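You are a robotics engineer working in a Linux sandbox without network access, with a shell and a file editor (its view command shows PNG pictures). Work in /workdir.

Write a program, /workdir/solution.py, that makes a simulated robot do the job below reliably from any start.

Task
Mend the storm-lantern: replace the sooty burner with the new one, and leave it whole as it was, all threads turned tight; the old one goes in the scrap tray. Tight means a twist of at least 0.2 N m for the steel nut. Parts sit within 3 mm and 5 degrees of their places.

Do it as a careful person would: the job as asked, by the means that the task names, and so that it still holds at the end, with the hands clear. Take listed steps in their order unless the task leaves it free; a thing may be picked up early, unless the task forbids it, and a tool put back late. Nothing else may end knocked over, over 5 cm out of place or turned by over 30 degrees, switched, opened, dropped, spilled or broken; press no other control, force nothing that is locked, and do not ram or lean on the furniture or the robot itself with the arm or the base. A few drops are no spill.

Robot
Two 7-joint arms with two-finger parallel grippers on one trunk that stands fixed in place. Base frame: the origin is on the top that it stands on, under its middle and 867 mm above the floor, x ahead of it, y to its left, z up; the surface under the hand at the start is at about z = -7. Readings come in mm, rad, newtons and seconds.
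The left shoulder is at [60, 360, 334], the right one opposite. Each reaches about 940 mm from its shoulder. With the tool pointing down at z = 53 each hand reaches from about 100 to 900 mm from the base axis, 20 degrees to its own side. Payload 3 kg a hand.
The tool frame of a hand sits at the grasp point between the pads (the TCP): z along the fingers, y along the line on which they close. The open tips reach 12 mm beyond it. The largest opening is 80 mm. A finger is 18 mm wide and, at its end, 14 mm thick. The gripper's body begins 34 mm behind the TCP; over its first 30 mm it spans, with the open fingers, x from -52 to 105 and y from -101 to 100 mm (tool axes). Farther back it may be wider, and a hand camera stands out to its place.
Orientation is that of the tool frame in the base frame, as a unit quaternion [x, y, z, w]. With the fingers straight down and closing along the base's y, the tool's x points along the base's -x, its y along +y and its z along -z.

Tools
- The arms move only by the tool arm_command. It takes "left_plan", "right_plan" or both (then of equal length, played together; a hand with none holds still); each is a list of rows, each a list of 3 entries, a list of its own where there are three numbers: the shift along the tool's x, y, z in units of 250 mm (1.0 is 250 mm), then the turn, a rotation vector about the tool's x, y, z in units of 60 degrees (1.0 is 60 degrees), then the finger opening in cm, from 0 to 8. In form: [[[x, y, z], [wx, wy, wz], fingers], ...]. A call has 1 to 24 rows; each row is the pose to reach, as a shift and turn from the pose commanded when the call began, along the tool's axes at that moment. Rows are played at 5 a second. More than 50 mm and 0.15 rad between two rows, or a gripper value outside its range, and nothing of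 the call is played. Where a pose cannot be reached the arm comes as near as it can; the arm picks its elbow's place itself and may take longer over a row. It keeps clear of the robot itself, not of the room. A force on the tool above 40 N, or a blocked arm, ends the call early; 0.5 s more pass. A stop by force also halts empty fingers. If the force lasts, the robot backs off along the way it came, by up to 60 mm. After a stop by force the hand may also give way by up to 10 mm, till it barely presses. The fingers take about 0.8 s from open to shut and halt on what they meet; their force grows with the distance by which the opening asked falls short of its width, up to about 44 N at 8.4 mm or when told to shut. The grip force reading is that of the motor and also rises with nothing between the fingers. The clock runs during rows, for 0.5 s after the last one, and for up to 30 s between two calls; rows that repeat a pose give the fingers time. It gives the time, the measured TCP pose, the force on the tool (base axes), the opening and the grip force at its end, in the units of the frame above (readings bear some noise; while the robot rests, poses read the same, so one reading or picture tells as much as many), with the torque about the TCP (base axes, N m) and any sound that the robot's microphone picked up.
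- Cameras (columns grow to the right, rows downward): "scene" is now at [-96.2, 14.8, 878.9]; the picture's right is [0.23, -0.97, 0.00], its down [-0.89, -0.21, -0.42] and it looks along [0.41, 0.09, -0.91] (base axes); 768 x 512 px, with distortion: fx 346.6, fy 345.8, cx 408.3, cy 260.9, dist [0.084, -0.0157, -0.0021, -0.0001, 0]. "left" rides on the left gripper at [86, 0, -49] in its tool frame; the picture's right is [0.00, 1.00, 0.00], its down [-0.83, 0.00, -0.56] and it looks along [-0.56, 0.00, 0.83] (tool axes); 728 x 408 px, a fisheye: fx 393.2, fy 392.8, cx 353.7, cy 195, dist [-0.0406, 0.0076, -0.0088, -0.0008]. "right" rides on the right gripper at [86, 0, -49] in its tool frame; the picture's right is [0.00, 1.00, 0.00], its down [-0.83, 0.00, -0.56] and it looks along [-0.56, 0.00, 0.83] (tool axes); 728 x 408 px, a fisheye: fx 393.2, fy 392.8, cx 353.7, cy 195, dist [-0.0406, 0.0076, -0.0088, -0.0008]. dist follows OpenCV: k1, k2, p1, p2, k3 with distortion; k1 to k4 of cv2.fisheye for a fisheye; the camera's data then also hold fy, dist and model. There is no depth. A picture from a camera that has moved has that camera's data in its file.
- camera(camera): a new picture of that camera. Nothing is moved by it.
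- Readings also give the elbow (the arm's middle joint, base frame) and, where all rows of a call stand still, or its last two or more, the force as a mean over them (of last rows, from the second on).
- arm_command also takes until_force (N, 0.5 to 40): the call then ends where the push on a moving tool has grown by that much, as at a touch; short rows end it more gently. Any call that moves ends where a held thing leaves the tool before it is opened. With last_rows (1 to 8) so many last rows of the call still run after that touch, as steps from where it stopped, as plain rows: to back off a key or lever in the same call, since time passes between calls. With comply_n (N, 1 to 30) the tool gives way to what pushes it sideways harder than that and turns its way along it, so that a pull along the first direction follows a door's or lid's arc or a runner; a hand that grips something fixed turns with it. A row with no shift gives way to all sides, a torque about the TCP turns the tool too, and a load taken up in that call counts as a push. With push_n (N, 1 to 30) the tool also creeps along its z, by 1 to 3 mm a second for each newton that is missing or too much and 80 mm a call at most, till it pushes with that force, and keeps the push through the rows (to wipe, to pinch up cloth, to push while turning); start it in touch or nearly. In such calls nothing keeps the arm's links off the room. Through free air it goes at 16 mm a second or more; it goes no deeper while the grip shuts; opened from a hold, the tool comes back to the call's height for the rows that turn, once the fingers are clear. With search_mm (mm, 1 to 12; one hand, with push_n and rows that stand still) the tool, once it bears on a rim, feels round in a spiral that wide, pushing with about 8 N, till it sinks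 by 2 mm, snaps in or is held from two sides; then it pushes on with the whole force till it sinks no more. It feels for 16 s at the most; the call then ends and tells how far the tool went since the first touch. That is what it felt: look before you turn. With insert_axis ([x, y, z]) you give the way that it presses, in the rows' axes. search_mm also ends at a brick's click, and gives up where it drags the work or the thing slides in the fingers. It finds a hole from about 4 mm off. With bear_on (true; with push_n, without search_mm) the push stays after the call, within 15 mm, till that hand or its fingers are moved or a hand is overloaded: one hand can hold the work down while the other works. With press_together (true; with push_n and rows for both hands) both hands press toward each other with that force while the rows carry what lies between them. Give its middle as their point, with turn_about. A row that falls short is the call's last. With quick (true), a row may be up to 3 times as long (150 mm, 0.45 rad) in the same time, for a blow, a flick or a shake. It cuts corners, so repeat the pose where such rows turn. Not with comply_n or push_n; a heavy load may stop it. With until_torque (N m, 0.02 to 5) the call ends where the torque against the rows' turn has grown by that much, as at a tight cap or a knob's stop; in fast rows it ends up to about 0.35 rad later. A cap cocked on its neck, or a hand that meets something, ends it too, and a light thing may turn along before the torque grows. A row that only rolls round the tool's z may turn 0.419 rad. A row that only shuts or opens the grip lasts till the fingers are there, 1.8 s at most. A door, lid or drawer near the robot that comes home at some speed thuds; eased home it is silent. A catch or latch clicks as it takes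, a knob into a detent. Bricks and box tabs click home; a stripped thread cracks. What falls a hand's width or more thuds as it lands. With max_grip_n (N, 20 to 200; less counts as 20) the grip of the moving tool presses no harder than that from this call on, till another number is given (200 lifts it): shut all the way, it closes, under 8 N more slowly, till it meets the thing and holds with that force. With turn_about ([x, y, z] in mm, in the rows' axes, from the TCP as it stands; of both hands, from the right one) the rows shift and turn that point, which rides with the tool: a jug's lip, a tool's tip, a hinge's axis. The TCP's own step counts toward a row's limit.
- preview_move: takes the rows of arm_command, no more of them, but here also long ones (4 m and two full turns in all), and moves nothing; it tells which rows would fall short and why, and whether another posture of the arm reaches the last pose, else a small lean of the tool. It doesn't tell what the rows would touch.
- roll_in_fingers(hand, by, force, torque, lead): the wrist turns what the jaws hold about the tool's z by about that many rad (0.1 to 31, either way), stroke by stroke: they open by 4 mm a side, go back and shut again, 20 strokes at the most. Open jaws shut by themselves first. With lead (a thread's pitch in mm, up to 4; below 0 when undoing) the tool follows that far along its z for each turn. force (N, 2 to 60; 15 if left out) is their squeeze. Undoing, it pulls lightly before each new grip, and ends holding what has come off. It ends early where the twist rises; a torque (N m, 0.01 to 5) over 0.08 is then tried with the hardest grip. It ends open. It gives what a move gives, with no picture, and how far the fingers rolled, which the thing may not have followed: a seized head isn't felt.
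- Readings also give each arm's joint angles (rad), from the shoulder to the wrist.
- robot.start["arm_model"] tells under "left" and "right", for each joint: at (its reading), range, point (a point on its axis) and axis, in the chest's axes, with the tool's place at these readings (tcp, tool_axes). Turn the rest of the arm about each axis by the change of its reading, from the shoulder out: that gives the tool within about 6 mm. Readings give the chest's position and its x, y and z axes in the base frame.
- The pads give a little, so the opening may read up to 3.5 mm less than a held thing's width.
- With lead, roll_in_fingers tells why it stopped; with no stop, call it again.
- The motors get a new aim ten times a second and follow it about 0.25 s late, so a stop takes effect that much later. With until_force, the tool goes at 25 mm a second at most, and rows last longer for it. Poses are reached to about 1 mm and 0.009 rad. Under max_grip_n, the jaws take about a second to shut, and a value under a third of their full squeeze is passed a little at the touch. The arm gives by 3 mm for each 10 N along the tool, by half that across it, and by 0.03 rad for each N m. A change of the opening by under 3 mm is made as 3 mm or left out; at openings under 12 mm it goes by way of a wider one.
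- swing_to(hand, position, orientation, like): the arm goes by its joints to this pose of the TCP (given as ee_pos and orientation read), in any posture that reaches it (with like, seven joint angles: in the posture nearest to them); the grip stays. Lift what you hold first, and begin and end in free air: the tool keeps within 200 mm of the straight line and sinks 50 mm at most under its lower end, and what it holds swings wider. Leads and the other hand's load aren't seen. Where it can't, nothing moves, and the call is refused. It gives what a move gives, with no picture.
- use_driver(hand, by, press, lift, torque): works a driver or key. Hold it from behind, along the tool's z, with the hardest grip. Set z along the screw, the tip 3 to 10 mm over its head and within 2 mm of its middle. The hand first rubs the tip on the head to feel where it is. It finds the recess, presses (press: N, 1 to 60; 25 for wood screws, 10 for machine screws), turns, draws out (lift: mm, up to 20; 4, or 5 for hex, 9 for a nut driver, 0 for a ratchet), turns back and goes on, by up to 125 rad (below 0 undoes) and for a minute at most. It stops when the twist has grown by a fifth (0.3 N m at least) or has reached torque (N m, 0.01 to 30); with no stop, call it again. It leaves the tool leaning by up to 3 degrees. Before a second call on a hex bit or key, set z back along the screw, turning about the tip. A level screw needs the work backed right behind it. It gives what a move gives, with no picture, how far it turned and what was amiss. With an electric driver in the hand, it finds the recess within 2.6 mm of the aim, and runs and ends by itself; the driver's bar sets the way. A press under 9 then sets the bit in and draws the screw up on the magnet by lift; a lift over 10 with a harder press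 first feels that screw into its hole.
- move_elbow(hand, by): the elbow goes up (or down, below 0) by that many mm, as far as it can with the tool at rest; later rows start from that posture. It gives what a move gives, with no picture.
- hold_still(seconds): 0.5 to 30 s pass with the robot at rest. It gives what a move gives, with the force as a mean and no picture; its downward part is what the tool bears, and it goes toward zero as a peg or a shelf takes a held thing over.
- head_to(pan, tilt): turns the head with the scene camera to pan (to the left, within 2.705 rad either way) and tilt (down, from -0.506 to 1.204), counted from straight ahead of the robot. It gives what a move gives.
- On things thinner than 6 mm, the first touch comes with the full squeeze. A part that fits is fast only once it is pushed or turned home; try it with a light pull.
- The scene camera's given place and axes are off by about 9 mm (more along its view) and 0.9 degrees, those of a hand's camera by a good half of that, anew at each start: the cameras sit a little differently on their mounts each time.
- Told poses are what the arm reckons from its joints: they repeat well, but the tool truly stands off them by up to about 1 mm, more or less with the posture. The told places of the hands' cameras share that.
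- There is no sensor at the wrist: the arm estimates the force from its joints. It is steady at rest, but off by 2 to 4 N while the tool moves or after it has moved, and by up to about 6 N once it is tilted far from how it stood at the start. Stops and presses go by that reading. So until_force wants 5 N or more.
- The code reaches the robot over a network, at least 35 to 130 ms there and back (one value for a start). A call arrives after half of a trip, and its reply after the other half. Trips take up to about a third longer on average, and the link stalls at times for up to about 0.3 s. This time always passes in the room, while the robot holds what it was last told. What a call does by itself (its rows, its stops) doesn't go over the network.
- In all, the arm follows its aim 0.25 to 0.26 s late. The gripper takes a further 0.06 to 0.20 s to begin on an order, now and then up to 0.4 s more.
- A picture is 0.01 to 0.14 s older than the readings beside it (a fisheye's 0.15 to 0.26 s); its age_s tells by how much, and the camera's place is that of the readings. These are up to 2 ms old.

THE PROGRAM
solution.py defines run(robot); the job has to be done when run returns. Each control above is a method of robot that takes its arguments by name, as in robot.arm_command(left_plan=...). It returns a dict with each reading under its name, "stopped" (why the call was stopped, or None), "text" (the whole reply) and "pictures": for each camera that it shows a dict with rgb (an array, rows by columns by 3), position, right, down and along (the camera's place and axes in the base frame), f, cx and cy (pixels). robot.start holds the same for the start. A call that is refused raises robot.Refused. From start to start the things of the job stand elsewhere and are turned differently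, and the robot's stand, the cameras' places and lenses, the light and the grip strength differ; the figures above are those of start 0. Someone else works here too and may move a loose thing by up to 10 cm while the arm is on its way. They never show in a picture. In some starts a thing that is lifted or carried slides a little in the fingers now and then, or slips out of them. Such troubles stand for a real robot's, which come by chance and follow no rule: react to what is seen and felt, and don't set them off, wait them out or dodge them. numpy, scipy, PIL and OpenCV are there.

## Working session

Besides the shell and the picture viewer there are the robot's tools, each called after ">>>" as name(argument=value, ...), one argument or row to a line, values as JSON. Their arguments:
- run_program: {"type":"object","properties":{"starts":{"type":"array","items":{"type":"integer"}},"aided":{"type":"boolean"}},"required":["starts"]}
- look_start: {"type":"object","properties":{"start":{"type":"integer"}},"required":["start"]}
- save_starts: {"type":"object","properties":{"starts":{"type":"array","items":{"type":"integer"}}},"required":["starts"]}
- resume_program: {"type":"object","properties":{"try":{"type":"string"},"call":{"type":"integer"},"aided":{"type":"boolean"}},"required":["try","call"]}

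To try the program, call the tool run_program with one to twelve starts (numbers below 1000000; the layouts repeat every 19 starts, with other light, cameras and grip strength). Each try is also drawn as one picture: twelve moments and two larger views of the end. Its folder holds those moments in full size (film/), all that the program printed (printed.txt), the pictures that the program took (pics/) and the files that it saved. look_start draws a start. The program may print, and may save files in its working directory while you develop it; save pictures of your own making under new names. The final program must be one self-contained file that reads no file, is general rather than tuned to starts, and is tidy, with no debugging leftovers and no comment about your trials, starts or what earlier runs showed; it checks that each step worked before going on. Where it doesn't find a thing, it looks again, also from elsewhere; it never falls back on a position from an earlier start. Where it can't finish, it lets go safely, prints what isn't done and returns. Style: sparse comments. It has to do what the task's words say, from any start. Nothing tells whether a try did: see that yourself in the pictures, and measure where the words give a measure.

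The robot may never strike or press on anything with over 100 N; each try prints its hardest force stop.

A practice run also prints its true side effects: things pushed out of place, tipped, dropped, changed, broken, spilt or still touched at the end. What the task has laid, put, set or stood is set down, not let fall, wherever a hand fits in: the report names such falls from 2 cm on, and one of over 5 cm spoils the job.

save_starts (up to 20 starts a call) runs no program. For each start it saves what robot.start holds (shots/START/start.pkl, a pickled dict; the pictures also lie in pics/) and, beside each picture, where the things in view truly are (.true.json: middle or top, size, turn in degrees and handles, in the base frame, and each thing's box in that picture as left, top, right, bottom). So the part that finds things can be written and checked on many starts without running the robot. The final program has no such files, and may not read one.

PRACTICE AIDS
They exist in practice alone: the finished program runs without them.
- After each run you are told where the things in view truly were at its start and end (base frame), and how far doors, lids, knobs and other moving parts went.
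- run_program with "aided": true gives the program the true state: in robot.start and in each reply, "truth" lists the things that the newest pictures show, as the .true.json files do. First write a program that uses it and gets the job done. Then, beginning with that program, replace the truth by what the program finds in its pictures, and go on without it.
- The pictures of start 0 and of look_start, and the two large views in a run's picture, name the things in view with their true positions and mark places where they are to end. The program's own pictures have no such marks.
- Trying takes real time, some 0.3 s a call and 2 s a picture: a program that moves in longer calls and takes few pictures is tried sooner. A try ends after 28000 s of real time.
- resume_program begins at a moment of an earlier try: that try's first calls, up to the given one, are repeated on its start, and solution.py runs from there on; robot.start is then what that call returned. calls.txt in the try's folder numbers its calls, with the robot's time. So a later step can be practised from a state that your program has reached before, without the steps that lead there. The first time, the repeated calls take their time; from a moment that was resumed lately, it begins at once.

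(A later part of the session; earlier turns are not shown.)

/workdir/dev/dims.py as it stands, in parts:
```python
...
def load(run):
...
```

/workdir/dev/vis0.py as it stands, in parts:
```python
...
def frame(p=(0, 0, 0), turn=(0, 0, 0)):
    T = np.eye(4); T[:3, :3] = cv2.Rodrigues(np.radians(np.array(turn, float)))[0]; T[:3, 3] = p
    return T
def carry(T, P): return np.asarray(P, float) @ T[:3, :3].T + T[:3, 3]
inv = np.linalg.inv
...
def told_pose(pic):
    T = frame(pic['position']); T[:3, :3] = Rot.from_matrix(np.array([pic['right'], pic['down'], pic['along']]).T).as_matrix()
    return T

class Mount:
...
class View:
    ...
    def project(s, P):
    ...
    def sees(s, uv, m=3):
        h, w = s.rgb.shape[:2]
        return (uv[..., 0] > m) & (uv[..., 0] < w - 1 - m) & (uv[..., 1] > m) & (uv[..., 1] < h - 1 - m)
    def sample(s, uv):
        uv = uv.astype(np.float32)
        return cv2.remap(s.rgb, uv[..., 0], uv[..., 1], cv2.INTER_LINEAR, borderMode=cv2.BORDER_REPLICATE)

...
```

```bash
cd /workdir && for s in 1 13 5; do echo == $s; grep -v '^left\|^right\|^chest\|^head\|^clock' runs/010_start$s/printed.txt | sed 's/array//; s/tank ((/(/' | tr -s ' ' | cut -c1-170; done
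```

```text
== 1
open cmd 0.0 yaw 0.2 nut -102.0 ([248., -30., 99.]), -102.0) tz [0.03, 0.03, 0.03] [ 0. 1.4 -0.2] 36.2
shut cmd 0.0 yaw 0.2 nut -102.0 ([248., -30., 99.]), -102.0) tz [0.07, 0.08, 0.1] [ 0.9 0.6 -0.3] 25.6
ccw cmd 20.0 yaw 19.9 nut -84.0 ([248., -30., 99.]), -102.0) tz [0.07, 0.04, 0.07] [0.4 0.7 0.9] 25.6
cw cmd 12.0 yaw 11.9 nut -92.0 ([248., -30., 99.]), -102.0) tz [-0.02, -0.01, 0.01] [ 0.3 -0.4 0. ] 25.6
cw cmd 8.0 yaw 8.1 nut -96.0 ([248., -30., 99.]), -102.0) tz [0.04, -0.02, 0.06] [ 0.2 -0.8 0.2] 25.6
cw cmd 4.0 yaw 4.3 nut -100.0 ([248., -30., 99.]), -102.0) tz [0.11, 0.21, 0.14] [-0.1 0.1 -0.6] 25.6
cw cmd 0.0 yaw 0.2 nut -104.0 ([248., -30., 99.]), -102.0) tz [0.22, 0.18, 0.12] [-1.1 0.5 -1.7] 25.6
cw cmd -4.0 yaw -3.9 nut -108.0 ([248., -30., 99.]), -102.0) tz [0.21, 0.13, 0.1] [-1.1 0.8 -0.8] 25.6
cw cmd -8.0 yaw -7.9 nut -112.0 ([248., -30., 99.]), -102.0) tz [0.18, 0.17, 0.15] [-0.7 -1.3 -0.5] 25.6
cw cmd -12.0 yaw -11.8 nut -116.0 ([248., -30., 99.]), -102.0) tz [0.33, 0.18, 0.19] [-1. -1. 0.5] 25.6
cw cmd -16.0 yaw -15.7 nut -120.0 ([248., -30., 99.]), -102.0) tz [0.31, 0.16, 0.17] [-0.4 -0.2 -0.6] 25.6
cw cmd -20.0 yaw -19.8 nut -123.0 ([248., -30., 99.]), -102.0) tz [0.36, 0.11, 0.07] [ 0.2 -0.3 -0.6] 25.6
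cw cmd -24.0 yaw -23.8 nut -124.0 ([248., -30., 99.]), -103.0) tz [0.3, 0.19, 0.17] [ 1.1 -0.1 0.2] 25.6
cw cmd -28.0 yaw -27.7 nut -125.0 ([248., -30., 99.]), -103.0) tz [0.14, 0.1, 0.08] [ 1.6 -0.5 -0.4] 25.9
cw cmd -32.0 yaw -31.8 nut -125.0 ([248., -30., 99.]), -103.0) tz [0.22, 0.18, 0.16] [-0.4 1.1 -1.2] 25.9
cw cmd -36.0 yaw -35.9 nut -125.0 ([248., -30., 99.]), -103.0) tz [0.17, 0.0, 0.12] [ 0. 1.9 -0.5] 25.9
cw cmd -40.0 yaw -39.9 nut -125.0 ([248., -30., 99.]), -103.0) tz [0.03, -0.02, -0.06] [1.2 0.6 0. ] 25.9
cw cmd -44.0 yaw -44.2 nut -125.0 ([248., -30., 99.]), -103.0) tz [-0.08, -0.06, -0.1] [0. 1.1 0. ] 25.6
cw cmd -48.0 yaw -47.8 nut -125.0 ([248., -30., 99.]), -103.0) tz [0.14, 0.08, 0.06] [2. 0. 0.] 25.3
cw cmd -52.0 yaw -51.7 nut -126.0 ([248., -30., 99.]), -103.0) tz [0.23, 0.21, 0.11] [ 1.6 -0.4 1.4] 25.6
cw cmd -56.0 yaw -55.6 nut -127.0 ([248., -30., 99.]), -103.0) tz [0.29, 0.3, 0.24] [ 1.9 1.8 -0.2] 25.6
cw cmd -60.0 yaw -59.6 nut -128.0 ([248., -30., 99.]), -103.0) tz [0.34, 0.23, 0.17] [0.6 0.1 1.9] 25.9
cw cmd -64.0 yaw -64.0 nut -128.0 ([248., -30., 99.]), -104.0) tz [0.1, -0.01, -0.01] [0. 0.1 1.2] 25.9
cw cmd -68.0 yaw -68.1 nut -128.0 ([248., -30., 99.]), -104.0) tz [0.16, 0.16, -0.06] [0.4 1.3 0.1] 25.9
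cw cmd -72.0 yaw -72.0 nut -128.0 ([248., -30., 99.]), -104.0) tz [0.04, 0.06, -0.05] [ 1.1 2.4 -0.8] 25.9
cw cmd -76.0 yaw -76.2 nut -128.0 ([248., -30., 99.]), -104.0) tz [0.01, 0.01, -0.07] [ 1.4 1.5 -1.1] 25.6
cw cmd -80.0 yaw -80.0 nut -128.0 ([248., -30., 99.]), -104.0) tz [0.13, 0.09, 0.02] [0.1 1.3 1.2] 25.3
cw cmd -84.0 yaw -83.8 nut -129.0 ([248., -31., 99.]), -104.0) tz [0.23, 0.19, 0.14] [ 0.3 3.1 -0.3] 25.3
cw cmd -88.0 yaw -87.7 nut -132.0 ([246., -31., 99.]), -107.0) tz [0.37, 0.23, 0.2] [ 1.5 -1.4 -0.9] 25.6
open cmd -88.0 yaw -88.3 nut -132.0 ([246., -31., 99.]), -107.0) tz [0.04, 0.03, 0.03] [ 1.2 0.3 -0.2] 31.4
shut cmd -88.0 yaw -88.3 nut -132.0 ([246., -31., 99.]), -107.0) tz [0.0, 0.04, 0.02] [-1.4 0.6 -0.3] 25.6
ccw cmd -84.0 yaw -84.1 nut -132.0 ([246., -31., 99.]), -107.0) tz [-0.07, -0.04, -0.02] [1.1 0. 2.1] 25.3
ccw cmd -80.0 yaw -80.1 nut -130.0 ([246., -31., 99.]), -107.0) tz [-0.2, -0.08, -0.09] [ 0.1 -1. 0.6] 25.6
ccw cmd -76.0 yaw -76.2 nut -127.0 ([248., -32., 99.]), -104.0) tz [-0.13, -0.05, -0.01] [-0.9 -0.5 -0.6] 25.6
ccw cmd -72.0 yaw -72.2 nut -122.0 ([249., -31., 99.]), -104.0) tz [-0.2, 0.01, 0.03] [-0.3 1.1 0.1] 25.6
ccw cmd -68.0 yaw -68.3 nut -118.0 ([252., -31., 99.]), -101.0) tz [-0.07, 0.0, -0.03] [ 1.6 -2.4 0.1] 25.6
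ccw cmd -64.0 yaw -64.1 nut -114.0 ([252., -31., 99.]), -101.0) tz [-0.19, -0.08, -0.09] [ 0.1 0.9 -0.4] 25.6
ccw cmd -60.0 yaw -60.3 nut -110.0 ([252., -31., 99.]), -101.0) tz [-0.09, -0.11, -0.02] [-0.3 0.9 -0.5] 25.6
ccw cmd -56.0 yaw -56.4 nut -106.0 ([253., -31., 99.]), -100.0) tz [-0.17, -0.14, -0.09] [ 0.1 1. -0.4] 25.6
ccw cmd -26.0 yaw -25.7 nut -75.0 ([253., -31., 99.]), -99.0) tz [0.03, 0.05, 0.04] [ 0.9 -3. 0.2] 25.6
cw cmd -36.0 yaw -36.0 nut -85.0 ([254., -30., 99.]), -98.0) tz [-0.05, -0.08, -0.07] [ 1.4 1.6 -1.2] 25.6
STOP ut r t 253.9 p [259.6 24.5 187.3] err [0.6 0.5 0. ] yaw 186.0/112.0 q7 -2.161 w 25.3 gf 49.7 f [ 0. 2. -2.7] tz -0.16 stopped in row 5 (right hand): the torque grew 
stop cmd -52.0 yaw -51.8 nut -100.0 ([255., -30., 99.]), -99.0) tz [-0.14, -0.05, -0.04] [-0.2 1. -1.9] 25.3
cw cmd -55.0 yaw -54.2 nut -102.0 ([255., -30., 99.]), -99.0) tz [0.02, 0.0, -0.01] [-0.2 1.5 -2.3] 25.3
open cmd -55.0 yaw -54.8 nut -102.0 ([255., -30., 99.]), -99.0) tz [-0.08, -0.08, -0.09] [-0.2 1.2 -2.1] 31.4
 
== 13
open cmd 0.0 yaw 0.0 nut -88.0 ([226., -2., 99.]), -88.0) tz [0.08, 0.08, 0.08] [-0.1 -1.1 1.2] 35.5
shut cmd 0.0 yaw 0.2 nut -88.0 ([226., -2., 99.]), -88.0) tz [0.02, 0.05, 0.08] [-0.4 -0.2 1.1] 25.6
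ccw cmd 20.0 yaw 19.9 nut -71.0 ([226., -2., 99.]), -88.0) tz [0.13, 0.15, 0.14] [ 0.5 -0.5 1. ] 25.5
cw cmd 12.0 yaw 12.2 nut -79.0 ([226., -2., 99.]), -88.0) tz [0.0, -0.02, -0.04] [ 0.6 -1.7 0.9] 25.5
cw cmd 8.0 yaw 8.2 nut -83.0 ([226., -2., 99.]), -88.0) tz [0.1, 0.06, 0.08] [ 0.1 -1.3 2.2] 25.5
cw cmd 4.0 yaw 3.9 nut -88.0 ([226., -2., 99.]), -88.0) tz [0.22, 0.24, 0.12] [-0.3 -1.1 1.9] 25.5
cw cmd 0.0 yaw 0.0 nut -92.0 ([226., -2., 99.]), -88.0) tz [0.17, 0.14, 0.12] [-1.6 -1.3 0.1] 25.5
cw cmd -4.0 yaw -3.8 nut -95.0 ([226., -2., 99.]), -88.0) tz [0.08, 0.07, 0.06] [-0.1 -2.8 1.7] 25.5
cw cmd -8.0 yaw -7.9 nut -99.0 ([226., -2., 99.]), -88.0) tz [0.22, 0.2, 0.15] [ 0.6 -1.9 0.3] 25.5
cw cmd -12.0 yaw -12.0 nut -103.0 ([226., -2., 99.]), -89.0) tz [0.36, 0.24, 0.18] [ 1. -0.9 1.1] 25.5
cw cmd -16.0 yaw -15.7 nut -106.0 ([226., -2., 99.]), -89.0) tz [0.32, 0.31, 0.39] [-0.2 -1. 2.3] 25.5
cw cmd -20.0 yaw -19.6 nut -109.0 ([226., -2., 99.]), -89.0) tz [0.32, 0.14, 0.04] [ 0.3 -2.8 2.5] 25.5
cw cmd -24.0 yaw -23.8 nut -110.0 ([226., -2., 99.]), -89.0) tz [0.26, 0.15, 0.1] [ 0.1 -0.8 2.2] 25.6
cw cmd -28.0 yaw -27.8 nut -111.0 ([226., -2., 99.]), -89.0) tz [0.29, 0.18, 0.14] [ 0. -1.1 1.3] 25.8
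cw cmd -32.0 yaw -31.7 nut -111.0 ([226., -2., 99.]), -89.0) tz [0.27, 0.21, 0.2] [-0.6 -1.6 1.8] 26.0
cw cmd -36.0 yaw -35.9 nut -111.0 ([226., -2., 99.]), -89.0) tz [0.11, 0.16, 0.11] [-1.1 -2.7 2.1] 26.0
cw cmd -40.0 yaw -40.0 nut -111.0 ([226., -2., 99.]), -89.0) tz [0.03, -0.02, -0.07] [-1.9 -1.2 1.9] 25.8
cw cmd -44.0 yaw -43.9 nut -111.0 ([226., -2., 99.]), -89.0) tz [0.11, 0.18, 0.13] [-1.7 -1.3 1.4] 25.5
cw cmd -48.0 yaw -47.8 nut -111.0 ([226., -2., 99.]), -89.0) tz [0.14, 0.13, 0.11] [-0.5 -0.9 1.6] 25.5
cw cmd -52.0 yaw -51.7 nut -112.0 ([226., -2., 99.]), -90.0) tz [0.43, 0.42, 0.4] [ 1. -0.3 1.6] 25.5
cw cmd -56.0 yaw -55.6 nut -113.0 ([226., -2., 99.]), -90.0) tz [0.23, 0.2, 0.18] [-0.6 -1.6 1.4] 25.6
cw cmd -60.0 yaw -59.8 nut -114.0 ([226., -2., 99.]), -90.0) tz [0.2, 0.2, 0.14] [ 0.1 -1.9 1. ] 25.8
cw cmd -64.0 yaw -63.7 nut -114.0 ([226., -2., 99.]), -90.0) tz [0.2, 0.22, 0.11] [-1. -2.3 3.2] 26.0
cw cmd -68.0 yaw -67.9 nut -114.0 ([226., -2., 99.]), -90.0) tz [0.16, 0.09, 0.04] [-0.2 -1.1 0.7] 26.0
cw cmd -72.0 yaw -71.8 nut -114.0 ([226., -2., 99.]), -90.0) tz [0.07, 0.06, -0.01] [ 2.3 -0.4 1.1] 25.8
cw cmd -76.0 yaw -76.1 nut -114.0 ([226., -2., 99.]), -90.0) tz [0.07, -0.03, 0.04] [-0.3 -2.2 2.5] 25.6
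cw cmd -80.0 yaw -80.0 nut -114.0 ([226., -2., 99.]), -90.0) tz [0.07, 0.04, 0.06] [ 0.2 -1.4 2.9] 25.5
cw cmd -84.0 yaw -83.8 nut -115.0 ([226., -2., 99.]), -90.0) tz [0.42, 0.4, 0.35] [-0.4 -1.7 1. ] 25.5
cw cmd -88.0 yaw -87.7 nut -116.0 ([226., -2., 99.]), -90.0) tz [0.36, 0.34, 0.3] [ 0.2 -0.4 0.9] 25.6
cw cmd -92.0 yaw -91.8 nut -117.0 ([226., -2., 99.]), -91.0) tz [0.23, 0.21, 0.15] [-0.9 -0.5 1.6] 25.8
cw cmd -96.0 yaw -95.8 nut -118.0 ([226., -3., 99.]), -91.0) tz [0.23, 0.14, 0.13] [1. 0.8 0.5] 26.0
cw cmd -100.0 yaw -99.8 nut -118.0 ([226., -3., 99.]), -91.0) tz [0.31, 0.33, 0.27] [-1.4 -0.6 2.5] 26.0
cw cmd -104.0 yaw -104.0 nut -118.0 ([226., -4., 99.]), -91.0) tz [0.08, 0.04, 0.04] [1.9 1.9 1.5] 26.0
cw cmd -108.0 yaw -107.9 nut -118.0 ([226., -4., 99.]), -91.0) tz [0.27, 0.16, 0.16] [1. 2. 1.4] 25.6
cw cmd -112.0 yaw -112.0 nut -118.0 ([226., -4., 99.]), -91.0) tz [0.1, 0.07, 0.05] [-1.9 2.2 1. ] 25.5
cw cmd -116.0 yaw -115.8 nut -118.0 ([226., -4., 99.]), -91.0) tz [0.31, 0.27, 0.21] [ 0.6 -1. 0.2] 25.5
open cmd -116.0 yaw -115.8 nut -118.0 ([226., -4., 99.]), -91.0) tz [0.09, 0.09, 0.09] [-0.4 -1.9 0.1] 31.4
shut cmd -116.0 yaw -115.8 nut -118.0 ([226., -4., 99.]), -91.0) tz [0.07, 0.08, 0.09] [-0.4 -1.5 0.1] 25.5
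ccw cmd -112.0 yaw -112.3 nut -117.0 ([226., -4., 99.]), -91.0) tz [-0.05, 0.03, 0.05] [ 0.1 -3. 3.4] 25.5
ccw cmd -108.0 yaw -108.0 nut -116.0 ([226., -4., 99.]), -91.0) tz [-0.1, 0.04, 0.11] [ 0.7 0.3 -0.2] 25.6
ccw cmd -104.0 yaw -104.0 nut -115.0 ([226., -4., 99.]), -91.0) tz [-0.23, -0.16, -0.1] [-1.5 -1.6 3.2] 25.8
ccw cmd -100.0 yaw -100.4 nut -114.0 ([226., -4., 99.]), -91.0) tz [-0.21, -0.18, -0.19] [-0.5 -3.8 4.2] 26.0
ccw cmd -96.0 yaw -96.1 nut -113.0 ([226., -4., 99.]), -91.0) tz [-0.04, 0.01, 0.02] [-1. -4.3 1.2] 26.0
ccw cmd -92.0 yaw -92.0 nut -113.0 ([226., -4., 99.]), -91.0) tz [0.07, 0.09, 0.1] [ 1. -1.2 1.3] 26.0
ccw cmd -88.0 yaw -87.9 nut -113.0 ([227., -3., 99.]), -91.0) tz [0.0, -0.01, 0.02] [-2. -4.6 2.7] 25.8
ccw cmd -84.0 yaw -84.1 nut -113.0 ([227., -3., 99.]), -91.0) tz [0.2, 0.02, 0.07] [-1.5 -5. 1.8] 25.6
ccw cmd -54.0 yaw -54.3 nut -90.0 ([247., 2., 99.]), -70.0) tz [-0.21, -0.01, 0.01] [-0.6 -0.9 0.9] 25.5
cw cmd -64.0 yaw -63.7 nut -91.0 ([247., 2., 99.]), -70.0) tz [0.37, 0.34, 0.31] [-1. 0.3 1. ] 25.6
STOP ut r t 283.3 p [224.2 53.8 187.2] err [ 0.2 0.8 -0.1] yaw 186.9/98.0 q7 -2.082 w 25.8 gf 48.5 f [ 0.5 -1.5 0.3] tz -0.15 stopped in row 2 (right hand): the torque gr
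stop cmd -65.1 yaw -64.9 nut -91.0 ([247., 2., 99.]), -70.0) tz [-0.13, -0.04, 0.08] [ 0.2 -2.1 0.9] 25.6
cw cmd -68.1 yaw -67.5 nut -92.0 ([247., 2., 99.]), -70.0) tz [0.11, 0.13, 0.09] [-0.2 -0.9 1. ] 25.8
open cmd -68.1 yaw -67.9 nut -92.0 ([247., 2., 99.]), -70.0) tz [0.09, 0.09, 0.1] [-0.5 -1.3 1.5] 31.0
 
== 5
open cmd 0.0 yaw -0.4 nut -114.0 ([258., 32., 100.]), -114.0) tz [0.1, 0.1, 0.1] [ 2.6 2.1 -1.2] 36.4
shut cmd 0.0 yaw -0.4 nut -114.0 ([258., 32., 100.]), -114.0) tz [0.09, 0.1, 0.1] [ 2.8 2.2 -1.1] 25.9
ccw cmd 20.0 yaw 20.0 nut -98.0 ([258., 32., 100.]), -114.0) tz [0.22, 0.2, 0.21] [ 3.1 1.4 -1.1] 25.6
cw cmd 12.0 yaw 12.0 nut -106.0 ([258., 32., 100.]), -114.0) tz [0.06, 0.06, 0.05] [3.7 2. 0.3] 25.6
cw cmd 8.0 yaw 8.1 nut -110.0 ([258., 32., 100.]), -114.0) tz [-0.06, -0.05, -0.06] [ 2.7 -0.9 -1.1] 25.6
cw cmd 4.0 yaw 4.1 nut -114.0 ([258., 32., 100.]), -114.0) tz [0.2, 0.17, 0.16] [ 1.9 -0.4 1.1] 25.6
cw cmd 0.0 yaw 0.0 nut -118.0 ([258., 32., 100.]), -114.0) tz [0.19, 0.19, 0.17] [2.3 1.4 0.3] 25.6
cw cmd -4.0 yaw -3.9 nut -121.0 ([258., 32., 100.]), -114.0) tz [0.26, 0.22, 0.2] [2.6 1. 0.5] 25.6
cw cmd -8.0 yaw -7.8 nut -124.0 ([258., 32., 100.]), -114.0) tz [0.2, 0.17, 0.14] [ 1.3 0. -0.8] 25.8
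cw cmd -12.0 yaw -12.1 nut -124.0 ([258., 32., 100.]), -114.0) tz [0.15, 0.14, 0.11] [4.3 0.4 0.2] 26.1
cw cmd -16.0 yaw -16.0 nut -124.0 ([258., 32., 100.]), -114.0) tz [0.18, 0.19, 0.18] [ 2.1 -0.4 1. ] 26.2
cw cmd -20.0 yaw -20.0 nut -124.0 ([258., 32., 100.]), -114.0) tz [0.18, 0.17, 0.15] [ 4.3 -0.6 0. ] 26.2
cw cmd -24.0 yaw -23.7 nut -125.0 ([258., 32., 100.]), -114.0) tz [0.07, 0.02, 0.02] [1.2 0.4 0.6] 26.2
cw cmd -28.0 yaw -28.2 nut -125.0 ([258., 32., 100.]), -114.0) tz [0.05, 0.04, 0.0] [ 2.1 -0.7 1.3] 26.1
cw cmd -32.0 yaw -32.1 nut -124.0 ([258., 32., 100.]), -114.0) tz [-0.03, 0.03, -0.02] [0.8 1. 1.2] 25.8
cw cmd -36.0 yaw -36.1 nut -125.0 ([258., 32., 100.]), -114.0) tz [0.1, 0.04, 0.03] [ 2.8 -0.2 -0.1] 25.6
cw cmd -40.0 yaw -39.7 nut -125.0 ([258., 32., 100.]), -114.0) tz [0.2, 0.16, 0.15] [1.5 0. 0. ] 25.9
cw cmd -44.0 yaw -43.8 nut -126.0 ([258., 32., 100.]), -115.0) tz [0.24, 0.19, 0.18] [2.3 1. 1.4] 26.1
cw cmd -48.0 yaw -47.8 nut -126.0 ([258., 32., 100.]), -115.0) tz [0.22, 0.21, 0.16] [ 2.8 -2.1 1.1] 26.2
cw cmd -52.0 yaw -51.8 nut -126.0 ([258., 32., 100.]), -115.0) tz [0.14, 0.13, 0.11] [ 2. -0.8 0.1] 26.2
cw cmd -56.0 yaw -56.1 nut -126.0 ([258., 32., 100.]), -115.0) tz [0.09, 0.04, 0.01] [3.5 0.7 1.3] 26.2
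cw cmd -60.0 yaw -60.3 nut -126.0 ([258., 32., 100.]), -115.0) tz [0.13, 0.11, 0.09] [ 1.6 1.5 -1.1] 26.1
cw cmd -64.0 yaw -64.2 nut -126.0 ([258., 32., 100.]), -115.0) tz [-0.04, -0.02, -0.04] [ 0.8 -0.6 0.7] 25.8
cw cmd -68.0 yaw -67.8 nut -126.0 ([258., 32., 100.]), -115.0) tz [0.18, 0.13, 0.1] [ 2.3 0.3 -1.4] 25.6
cw cmd -72.0 yaw -71.8 nut -127.0 ([258., 32., 100.]), -115.0) tz [0.24, 0.22, 0.17] [ 3. -0.2 1.7] 25.9
cw cmd -76.0 yaw -76.1 nut -127.0 ([258., 32., 100.]), -115.0) tz [0.07, 0.05, 0.03] [ 2.6 -0.3 1.6] 26.2
cw cmd -80.0 yaw -79.9 nut -127.0 ([258., 32., 100.]), -115.0) tz [0.19, 0.17, 0.13] [ 1.6 1.8 -0.4] 26.2
cw cmd -84.0 yaw -84.2 nut -127.0 ([258., 32., 100.]), -115.0) tz [0.16, 0.14, 0.11] [ 2.8 -1. 0.5] 26.2
cw cmd -88.0 yaw -88.1 nut -127.0 ([258., 31., 100.]), -115.0) tz [0.0, -0.01, -0.04] [ 3.4 -1.1 0.9] 26.2
cw cmd -92.0 yaw -91.9 nut -127.0 ([258., 31., 100.]), -115.0) tz [0.03, 0.02, 0.02] [2.2 0. 1.7] 26.1
cw cmd -96.0 yaw -96.1 nut -127.0 ([258., 31., 100.]), -115.0) tz [-0.05, -0.05, -0.06] [ 3.2 1.1 -1. ] 25.6
cw cmd -100.0 yaw -100.0 nut -128.0 ([258., 31., 100.]), -115.0) tz [0.14, 0.15, 0.13] [4.1 1.8 1.4] 25.6
cw cmd -104.0 yaw -103.8 nut -128.0 ([258., 31., 100.]), -115.0) tz [0.1, 0.02, 0.08] [ 4.5 -0.5 1.7] 25.9
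cw cmd -108.0 yaw -107.8 nut -128.0 ([258., 31., 100.]), -116.0) tz [0.12, 0.05, 0.02] [ 3. 0.9 -0.3] 26.2
cw cmd -112.0 yaw -112.0 nut -129.0 ([258., 31., 100.]), -116.0) tz [0.02, 0.02, -0.01] [2.5 0.6 0.7] 26.2
cw cmd -116.0 yaw -116.0 nut -129.0 ([258., 31., 100.]), -116.0) tz [0.18, 0.11, 0.1] [ 3.6 0.8 -0.6] 26.2
open cmd -116.0 yaw -116.0 nut -129.0 ([258., 31., 100.]), -116.0) tz [0.12, 0.11, 0.11] [ 1.8 -1.4 -0.1] 31.3
shut cmd -116.0 yaw -116.0 nut -129.0 ([258., 31., 100.]), -116.0) tz [0.04, 0.04, 0.04] [3.2 2.2 0.4] 26.2
ccw cmd -112.0 yaw -112.0 nut -128.0 ([257., 31., 100.]), -116.0) tz [-0.02, -0.01, 0.02] [ 4.2 0.7 -1.2] 26.2
ccw cmd -108.0 yaw -108.0 nut -128.0 ([257., 31., 100.]), -115.0) tz [-0.06, 0.0, 0.1] [ 0.8 0.3 -0.1] 26.2
ccw cmd -104.0 yaw -104.2 nut -128.0 ([258., 31., 100.]), -116.0) tz [0.0, 0.02, 0.06] [ 2.7 -1.5 -0.1] 25.9
ccw cmd -100.0 yaw -100.1 nut -128.0 ([258., 31., 100.]), -116.0) tz [-0.06, -0.08, -0.06] [1.6 0.6 0.3] 25.6
ccw cmd -96.0 yaw -96.2 nut -127.0 ([258., 31., 100.]), -115.0) tz [-0.04, 0.02, 0.05] [ 2.1 -1. 2.6] 25.6
ccw cmd -92.0 yaw -92.0 nut -123.0 ([258., 31., 100.]), -115.0) tz [0.03, 0.06, 0.09] [0.5 0.5 0.5] 25.8
ccw cmd -88.0 yaw -88.3 nut -119.0 ([258., 31., 100.]), -115.0) tz [-0.15, -0.14, -0.12] [ 1.8 0.7 -0.9] 25.8
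ccw cmd -84.0 yaw -84.2 nut -115.0 ([258., 31., 100.]), -115.0) tz [-0.09, -0.08, -0.04] [ 2.4 0.9 -0.6] 25.6
ccw cmd -54.0 yaw -54.0 nut -85.0 ([258., 31., 100.]), -115.0) tz [-0.01, -0.02, -0.04] [ 2.1 -3.3 0.7] 25.6
cw cmd -64.0 yaw -64.2 nut -95.0 ([258., 31., 100.]), -115.0) tz [-0.1, -0.06, -0.12] [ 2.5 -0.4 0.1] 25.6
STOP ut r t 291.7 p [280.3 82.7 188.1] err [ 0.3 0.7 -0.2] yaw 136.1/72.0 q7 -1.239 w 25.8 gf 21.9 f [1.4 0.9 0.2] tz -0.19 stopped in row 8 (right hand): the torque grew
stop cmd -89.9 yaw -89.4 nut -118.0 ([258., 31., 100.]), -115.0) tz [-0.07, -0.05, -0.02] [ 1.7 1.1 -0.2] 25.6
cw cmd -92.9 yaw -92.2 nut -120.0 ([258., 31., 100.]), -115.0) tz [0.2, 0.12, 0.08] [ 2. 0.9 -0.1] 25.6
open cmd -92.9 yaw -92.2 nut -120.0 ([258., 31., 100.]), -115.0) tz [0.01, 0.02, 0.02] [ 1.3 0.2 -0.2] 30.8
 
```

```bash
cd /workdir && cat > dev/col.py <<'EOF'
import sys; sys.path.insert(0,'dev')
from dims import *
def feats(rgb):
    l=np.log(rgb+8); return np.stack([l[...,0]-l[...,1], l[...,1]-l[...,2], l.mean(-1)],-1)
S={}
for s in (4,8,9,11,16):
    L=[l for l in pickle.load(open(f'runs/008_start{s}/log.pkl','rb')) if l['tag']=='over' and l['cam']!='scene']
    for l in L:
        v=View(l['pic'],l['tool'],Mount(inv(l['tool'])@told_pose(l['pic'])),80)
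        F=feats(v.rgb); ref=np.median(F[60:330,100:630].reshape(-1,3),0)
        S.setdefault('ref',[]).append(ref)
        for t in l['truth']:
            if 'centre' not in t: continue
            c=np.array(t['centre'],float); n=t['name']; a=np.linspace(0,6.28,24); ring=lambda r:np.c_[r*np.cos(a),r*np.sin(a),0*a]
            T=frame(c,(0,0,t['yaw']))
            P={'red lantern tank':c+ring(55)-[0,0,53],'steel nut':c+ring(8)+[0,0,7],'new burner':np.r_[c+ring(10),c+ring(6)],'scrap tray':c+ring(25),'burner stand':c+ring(18)+[0,0,7],'orange half':c+ring(15),
               'lantern work board':carry(T,[(x,y,4.5) for x in np.linspace(-290,290,30) for y in (-72,72)])}.get(n)
            if 'cloth' in n or 'pecan' in n or 'caddy' in n: P=c+ring(5)
            if P is None: continue
            uv=v.project(P); ok=v.sees(uv)
            if ok.mean()>.7: S.setdefault(n,[]).append(np.median(feats(v.sample(uv[None,ok]))[0],0)-ref)
            if 'work board' in n:
                uv=v.project(carry(T,[(x,y,-4.5) for x in np.linspace(-290,290,30) for y in (-105,105)])); ok=v.sees(uv)
                if ok.mean()>.7: S.setdefault('table',[]).append(np.median(feats(v.sample(uv[None,ok]))[0],0)-ref)
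for run in ('007_start1','007_start14'):
    for v in load(run)[1:38]:
        F=feats(v.rgb); ref=np.median(F[60:330,100:630].reshape(-1,3),0)
        for t in v.truth:
            if (v.tag,t['name']) in (('glassset','glass chimney'),('nutset','steel nut'),('open','sooty burner'),('hoodset','red lantern hood')):
                uv=v.project(np.array(t['centre'])+ring(8)); ok=v.sees(uv)
                if ok.mean()>.7: S.setdefault(v.tag,[]).append(np.median(feats(v.sample(uv[None,ok]))[0],0)-[.3,.5,ref[2]])
for k,x in S.items(): x=np.array(x); print(k.ljust(20),len(x),np.median(x,0),x.min(0),x.max(0))
print(np.array(S['lantern work board'])[:len(S['table'])].T,np.array(S['table']).T,sep='\n')
EOF
python dev/col.py
```

```text
Traceback (most recent call last):
  File "/workdir/dev/col.py", line 15, in <module>
    T=frame(c,(0,0,t['yaw']))
                   ~^^^^^^^
KeyError: 'yaw'
```

```bash
cd /workdir && sed -i "s/if 'centre' not in t: continue/if 'centre' not in t or 'yaw' not in t: continue/" dev/col.py && python dev/col.py
```

```text
ref                  14 [0.23 0.35 4.7 ] [0.15 0.21 4.54] [0.26 0.38 4.91]
red lantern tank     13 [ 0.58 -0.26 -0.68] [ 0.15 -0.3  -0.82] [ 0.75 -0.24 -0.18]
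new burner           13 [ 0.08  0.37 -0.4 ] [-0.09 -0.29 -0.71] [0.19 0.52 0.11]
steel nut            20 [-0.17 -0.28 -0.07] [-0.23 -0.34 -0.76] [ 0.1  -0.22  0.38]
burner stand         7 [ 0.1  -0.07 -0.78] [ 0.07 -0.13 -1.07] [ 0.13 -0.04 -0.62]
orange half          12 [ 0.51  0.25 -0.13] [ 0.49  0.17 -0.25] [ 0.57  0.29 -0.04]
coffee caddy         2 [-0.19 -0.3  -1.95] [-0.19 -0.35 -1.97] [-0.18 -0.25 -1.94]
scrap tray           6 [-0.46 -0.53 -0.5 ] [-0.51 -0.58 -0.72] [-0.42 -0.49 -0.22]
lantern work board   4 [ 0.01 -0.01 -0.12] [-0.01 -0.02 -0.19] [ 0.04  0.   -0.08]
table                4 [ 0.03  0.01 -0.09] [-0.01 -0.01 -0.19] [0.06 0.03 0.02]
nutset               12 [-0.25 -0.41 -0.08] [-0.31 -0.49 -0.32] [-0.09 -0.2   0.42]
hoodset              2 [ 0.77 -0.38 -0.29] [ 0.77 -0.39 -0.3 ] [ 0.77 -0.38 -0.29]
glassset             4 [-0.2  -0.29  0.04] [-0.22 -0.3   0.02] [-0.18 -0.27  0.14]
open                 4 [-0.2  -0.38 -1.15] [-0.22 -0.39 -1.22] [-0.18 -0.37 -1.04]
[[-0.01  0.03 -0.01  0.04]
 [-0.02 -0.   -0.02  0.  ]
 [-0.08 -0.16 -0.08 -0.19]]
[[-0.01  0.05  0.    0.06]
 [-0.01  0.03 -0.    0.02]
 [ 0.02 -0.15 -0.02 -0.19]]
```

```bash
cd /workdir && cat > dev/col2.py <<'EOF'
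import sys; sys.path.insert(0,'dev')
from dims import *
def feats(rgb):
    l=np.log(rgb+8); return np.stack([l[...,0]-l[...,1], l[...,1]-l[...,2], l.mean(-1)],-1)
rows=[]; D=[];Wn=[]
for s in (4,9,11,16):
    L=[l for l in pickle.load(open(f'runs/008_start{s}/log.pkl','rb')) if l['tag']=='over' and l['cam']!='scene']
    l=L[1 if s==9 else 0]
    v=View(l['pic'],l['tool'],Mount(inv(l['tool'])@told_pose(l['pic'])),80)
    t=[t for l_ in L for t in l_['truth'] if 'work board' in t['name']][0]; print(t['centre'],t['yaw'],t['size'])
    X,Y=np.meshgrid(np.arange(500,80,-2.),t['centre'][1]+np.arange(420,-420,-2.),indexing='ij')
    im=v.sample(v.project(np.stack([X,Y,0*X+t['centre'][2]+4],-1))); F=cv2.GaussianBlur(feats(im),(0,0),1)
    T=frame(t['centre'],(0,0,t['yaw']))
    g=lambda d:np.concatenate([feats(v.sample(v.project(carry(T,[[(x+e,sg*(d+k),4) for e in range(-6,7,3) for k in (-3,0,3)] for x in np.linspace(-290,290,40)])))).mean(1) for sg in (1,-1)])
    d=g(78)-g(100); print(np.median(d,0), np.median(abs(d-np.median(d,0)),0))
    ok=abs(d[:,0])<.06; D.append(d[ok])
    c=F[...,0]-np.median(F[...,0]); c2=c+0.09*(F[...,2]-np.median(F[...,2]))-0.3*(F[...,1]-np.median(F[...,1]))
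    rows.append(np.hstack([im]+[np.clip(128+k[...,None]*2000,0,255).repeat(3,2) for k in (c,c2)]))
D=np.concatenate(D); w=np.linalg.solve(np.cov(D.T),D.mean(0)); print(w/w[0],(D@w).mean()/(D@w).std())
Image.fromarray(np.vstack(rows).astype(np.uint8)).save('v/a.png')
EOF
python dev/col2.py
```

```text
Traceback (most recent call last):
  File "/workdir/dev/col2.py", line 10, in <module>
    t=[t for l_ in L for t in l_['truth'] if 'work board' in t['name']][0]; print(t['centre'],t['yaw'],t['size'])
      ~~~~~~~~~~~~~~~~~~~~~~~~~~~~~~~~~~~~~~~~~~~~~~~~~~~~~~~~~~~~~~~~~^^^
IndexError: list index out of range
```

View /workdir/v/a.png

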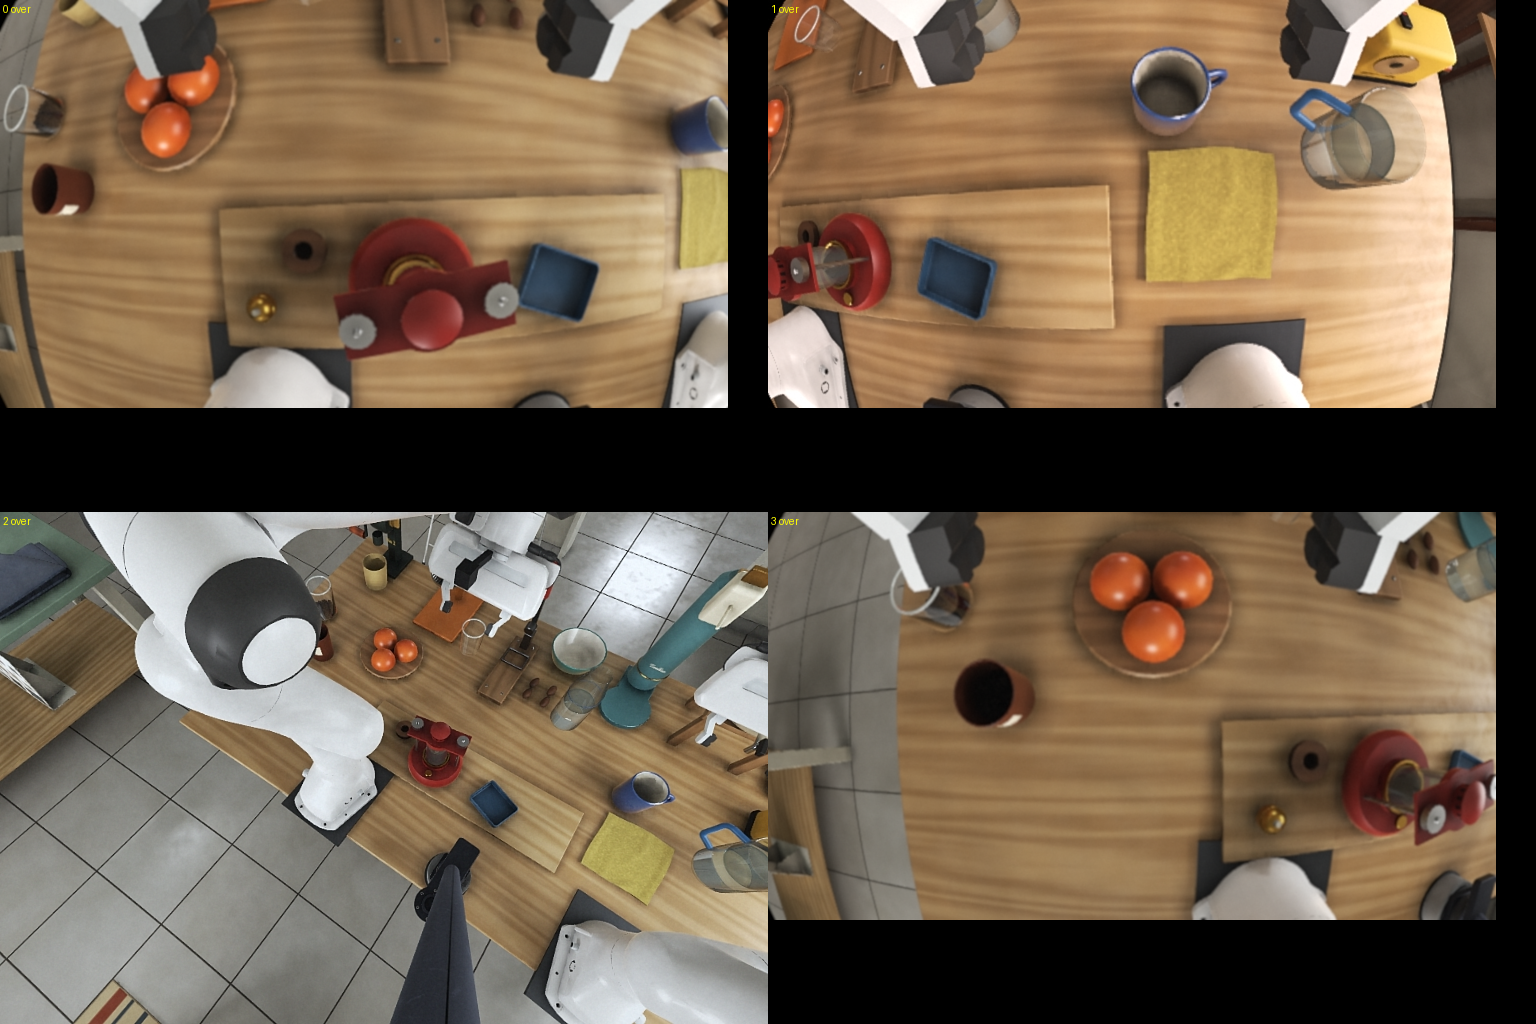

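```bash
cd /workdir && python - <<'EOF'
import re
s=open('dev/col2.py').read()
s=s.replace("t=[t for l_ in L for t in l_['truth'] if 'work board' in t['name']][0]; print(t['centre'],t['yaw'],t['size'])","import glob; J=json.load(open(glob.glob(f'shots/{s}/pics/*scene*.true.json')[0])); J=J if isinstance(J,list) else [x for x in J.values() if isinstance(x,list)][0]; t=[t for t in J if 'work board' in t['name']][0]; print(t)")
open('dev/col2.py','w').write(s)
EOF
python dev/col2.py
```

```text
Traceback (most recent call last):
  File "/workdir/dev/col2.py", line 10, in <module>
    import glob; J=json.load(open(glob.glob(f'shots/{s}/pics/*scene*.true.json')[0])); J=J if isinstance(J,list) else [x for x in J.values() if isinstance(x,list)][0]; t=[t for t in J if 'work board' in t['name']][0]; print(t)
                                                                                                                                                                          ~~~~~~~~~~~~~~~~~~~~~~~~~~~~~~~~~~~~~~~~~~~^^^
IndexError: list index out of range
```

```bash
cd /workdir && python - <<'EOF'
import re
s=open('dev/col2.py').read()
s=re.sub(r"import glob.*print\(t\)","t=[t for l_ in L for t in l_['truth'] if 'work board' in t['name']]\n    t=t[0] if t else dict(centre=[240,80 if s!=16 else 280,0],yaw=-90); print(s,t['centre'],t['yaw'])",s)
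open('dev/col2.py','w').write(s)
EOF
python dev/col2.py
```

```text
4 [240, 80, 0] -90
[-0.03 -0.03 -0.11] [0.02 0.03 0.21]
9 [237.0, -208.0, -3.0] -74.0
[-0.01 -0.    0.16] [0.02 0.03 0.12]
11 [247.0, 150.0, 1.0] -84.0
[ 0.   -0.01 -0.01] [0.03 0.04 0.19]
16 [240, 280, 0] -90
[ 0.01 -0.   -0.02] [0.04 0.03 0.11]
[ 1.   -0.3   0.04] 0.44754396001347513
```

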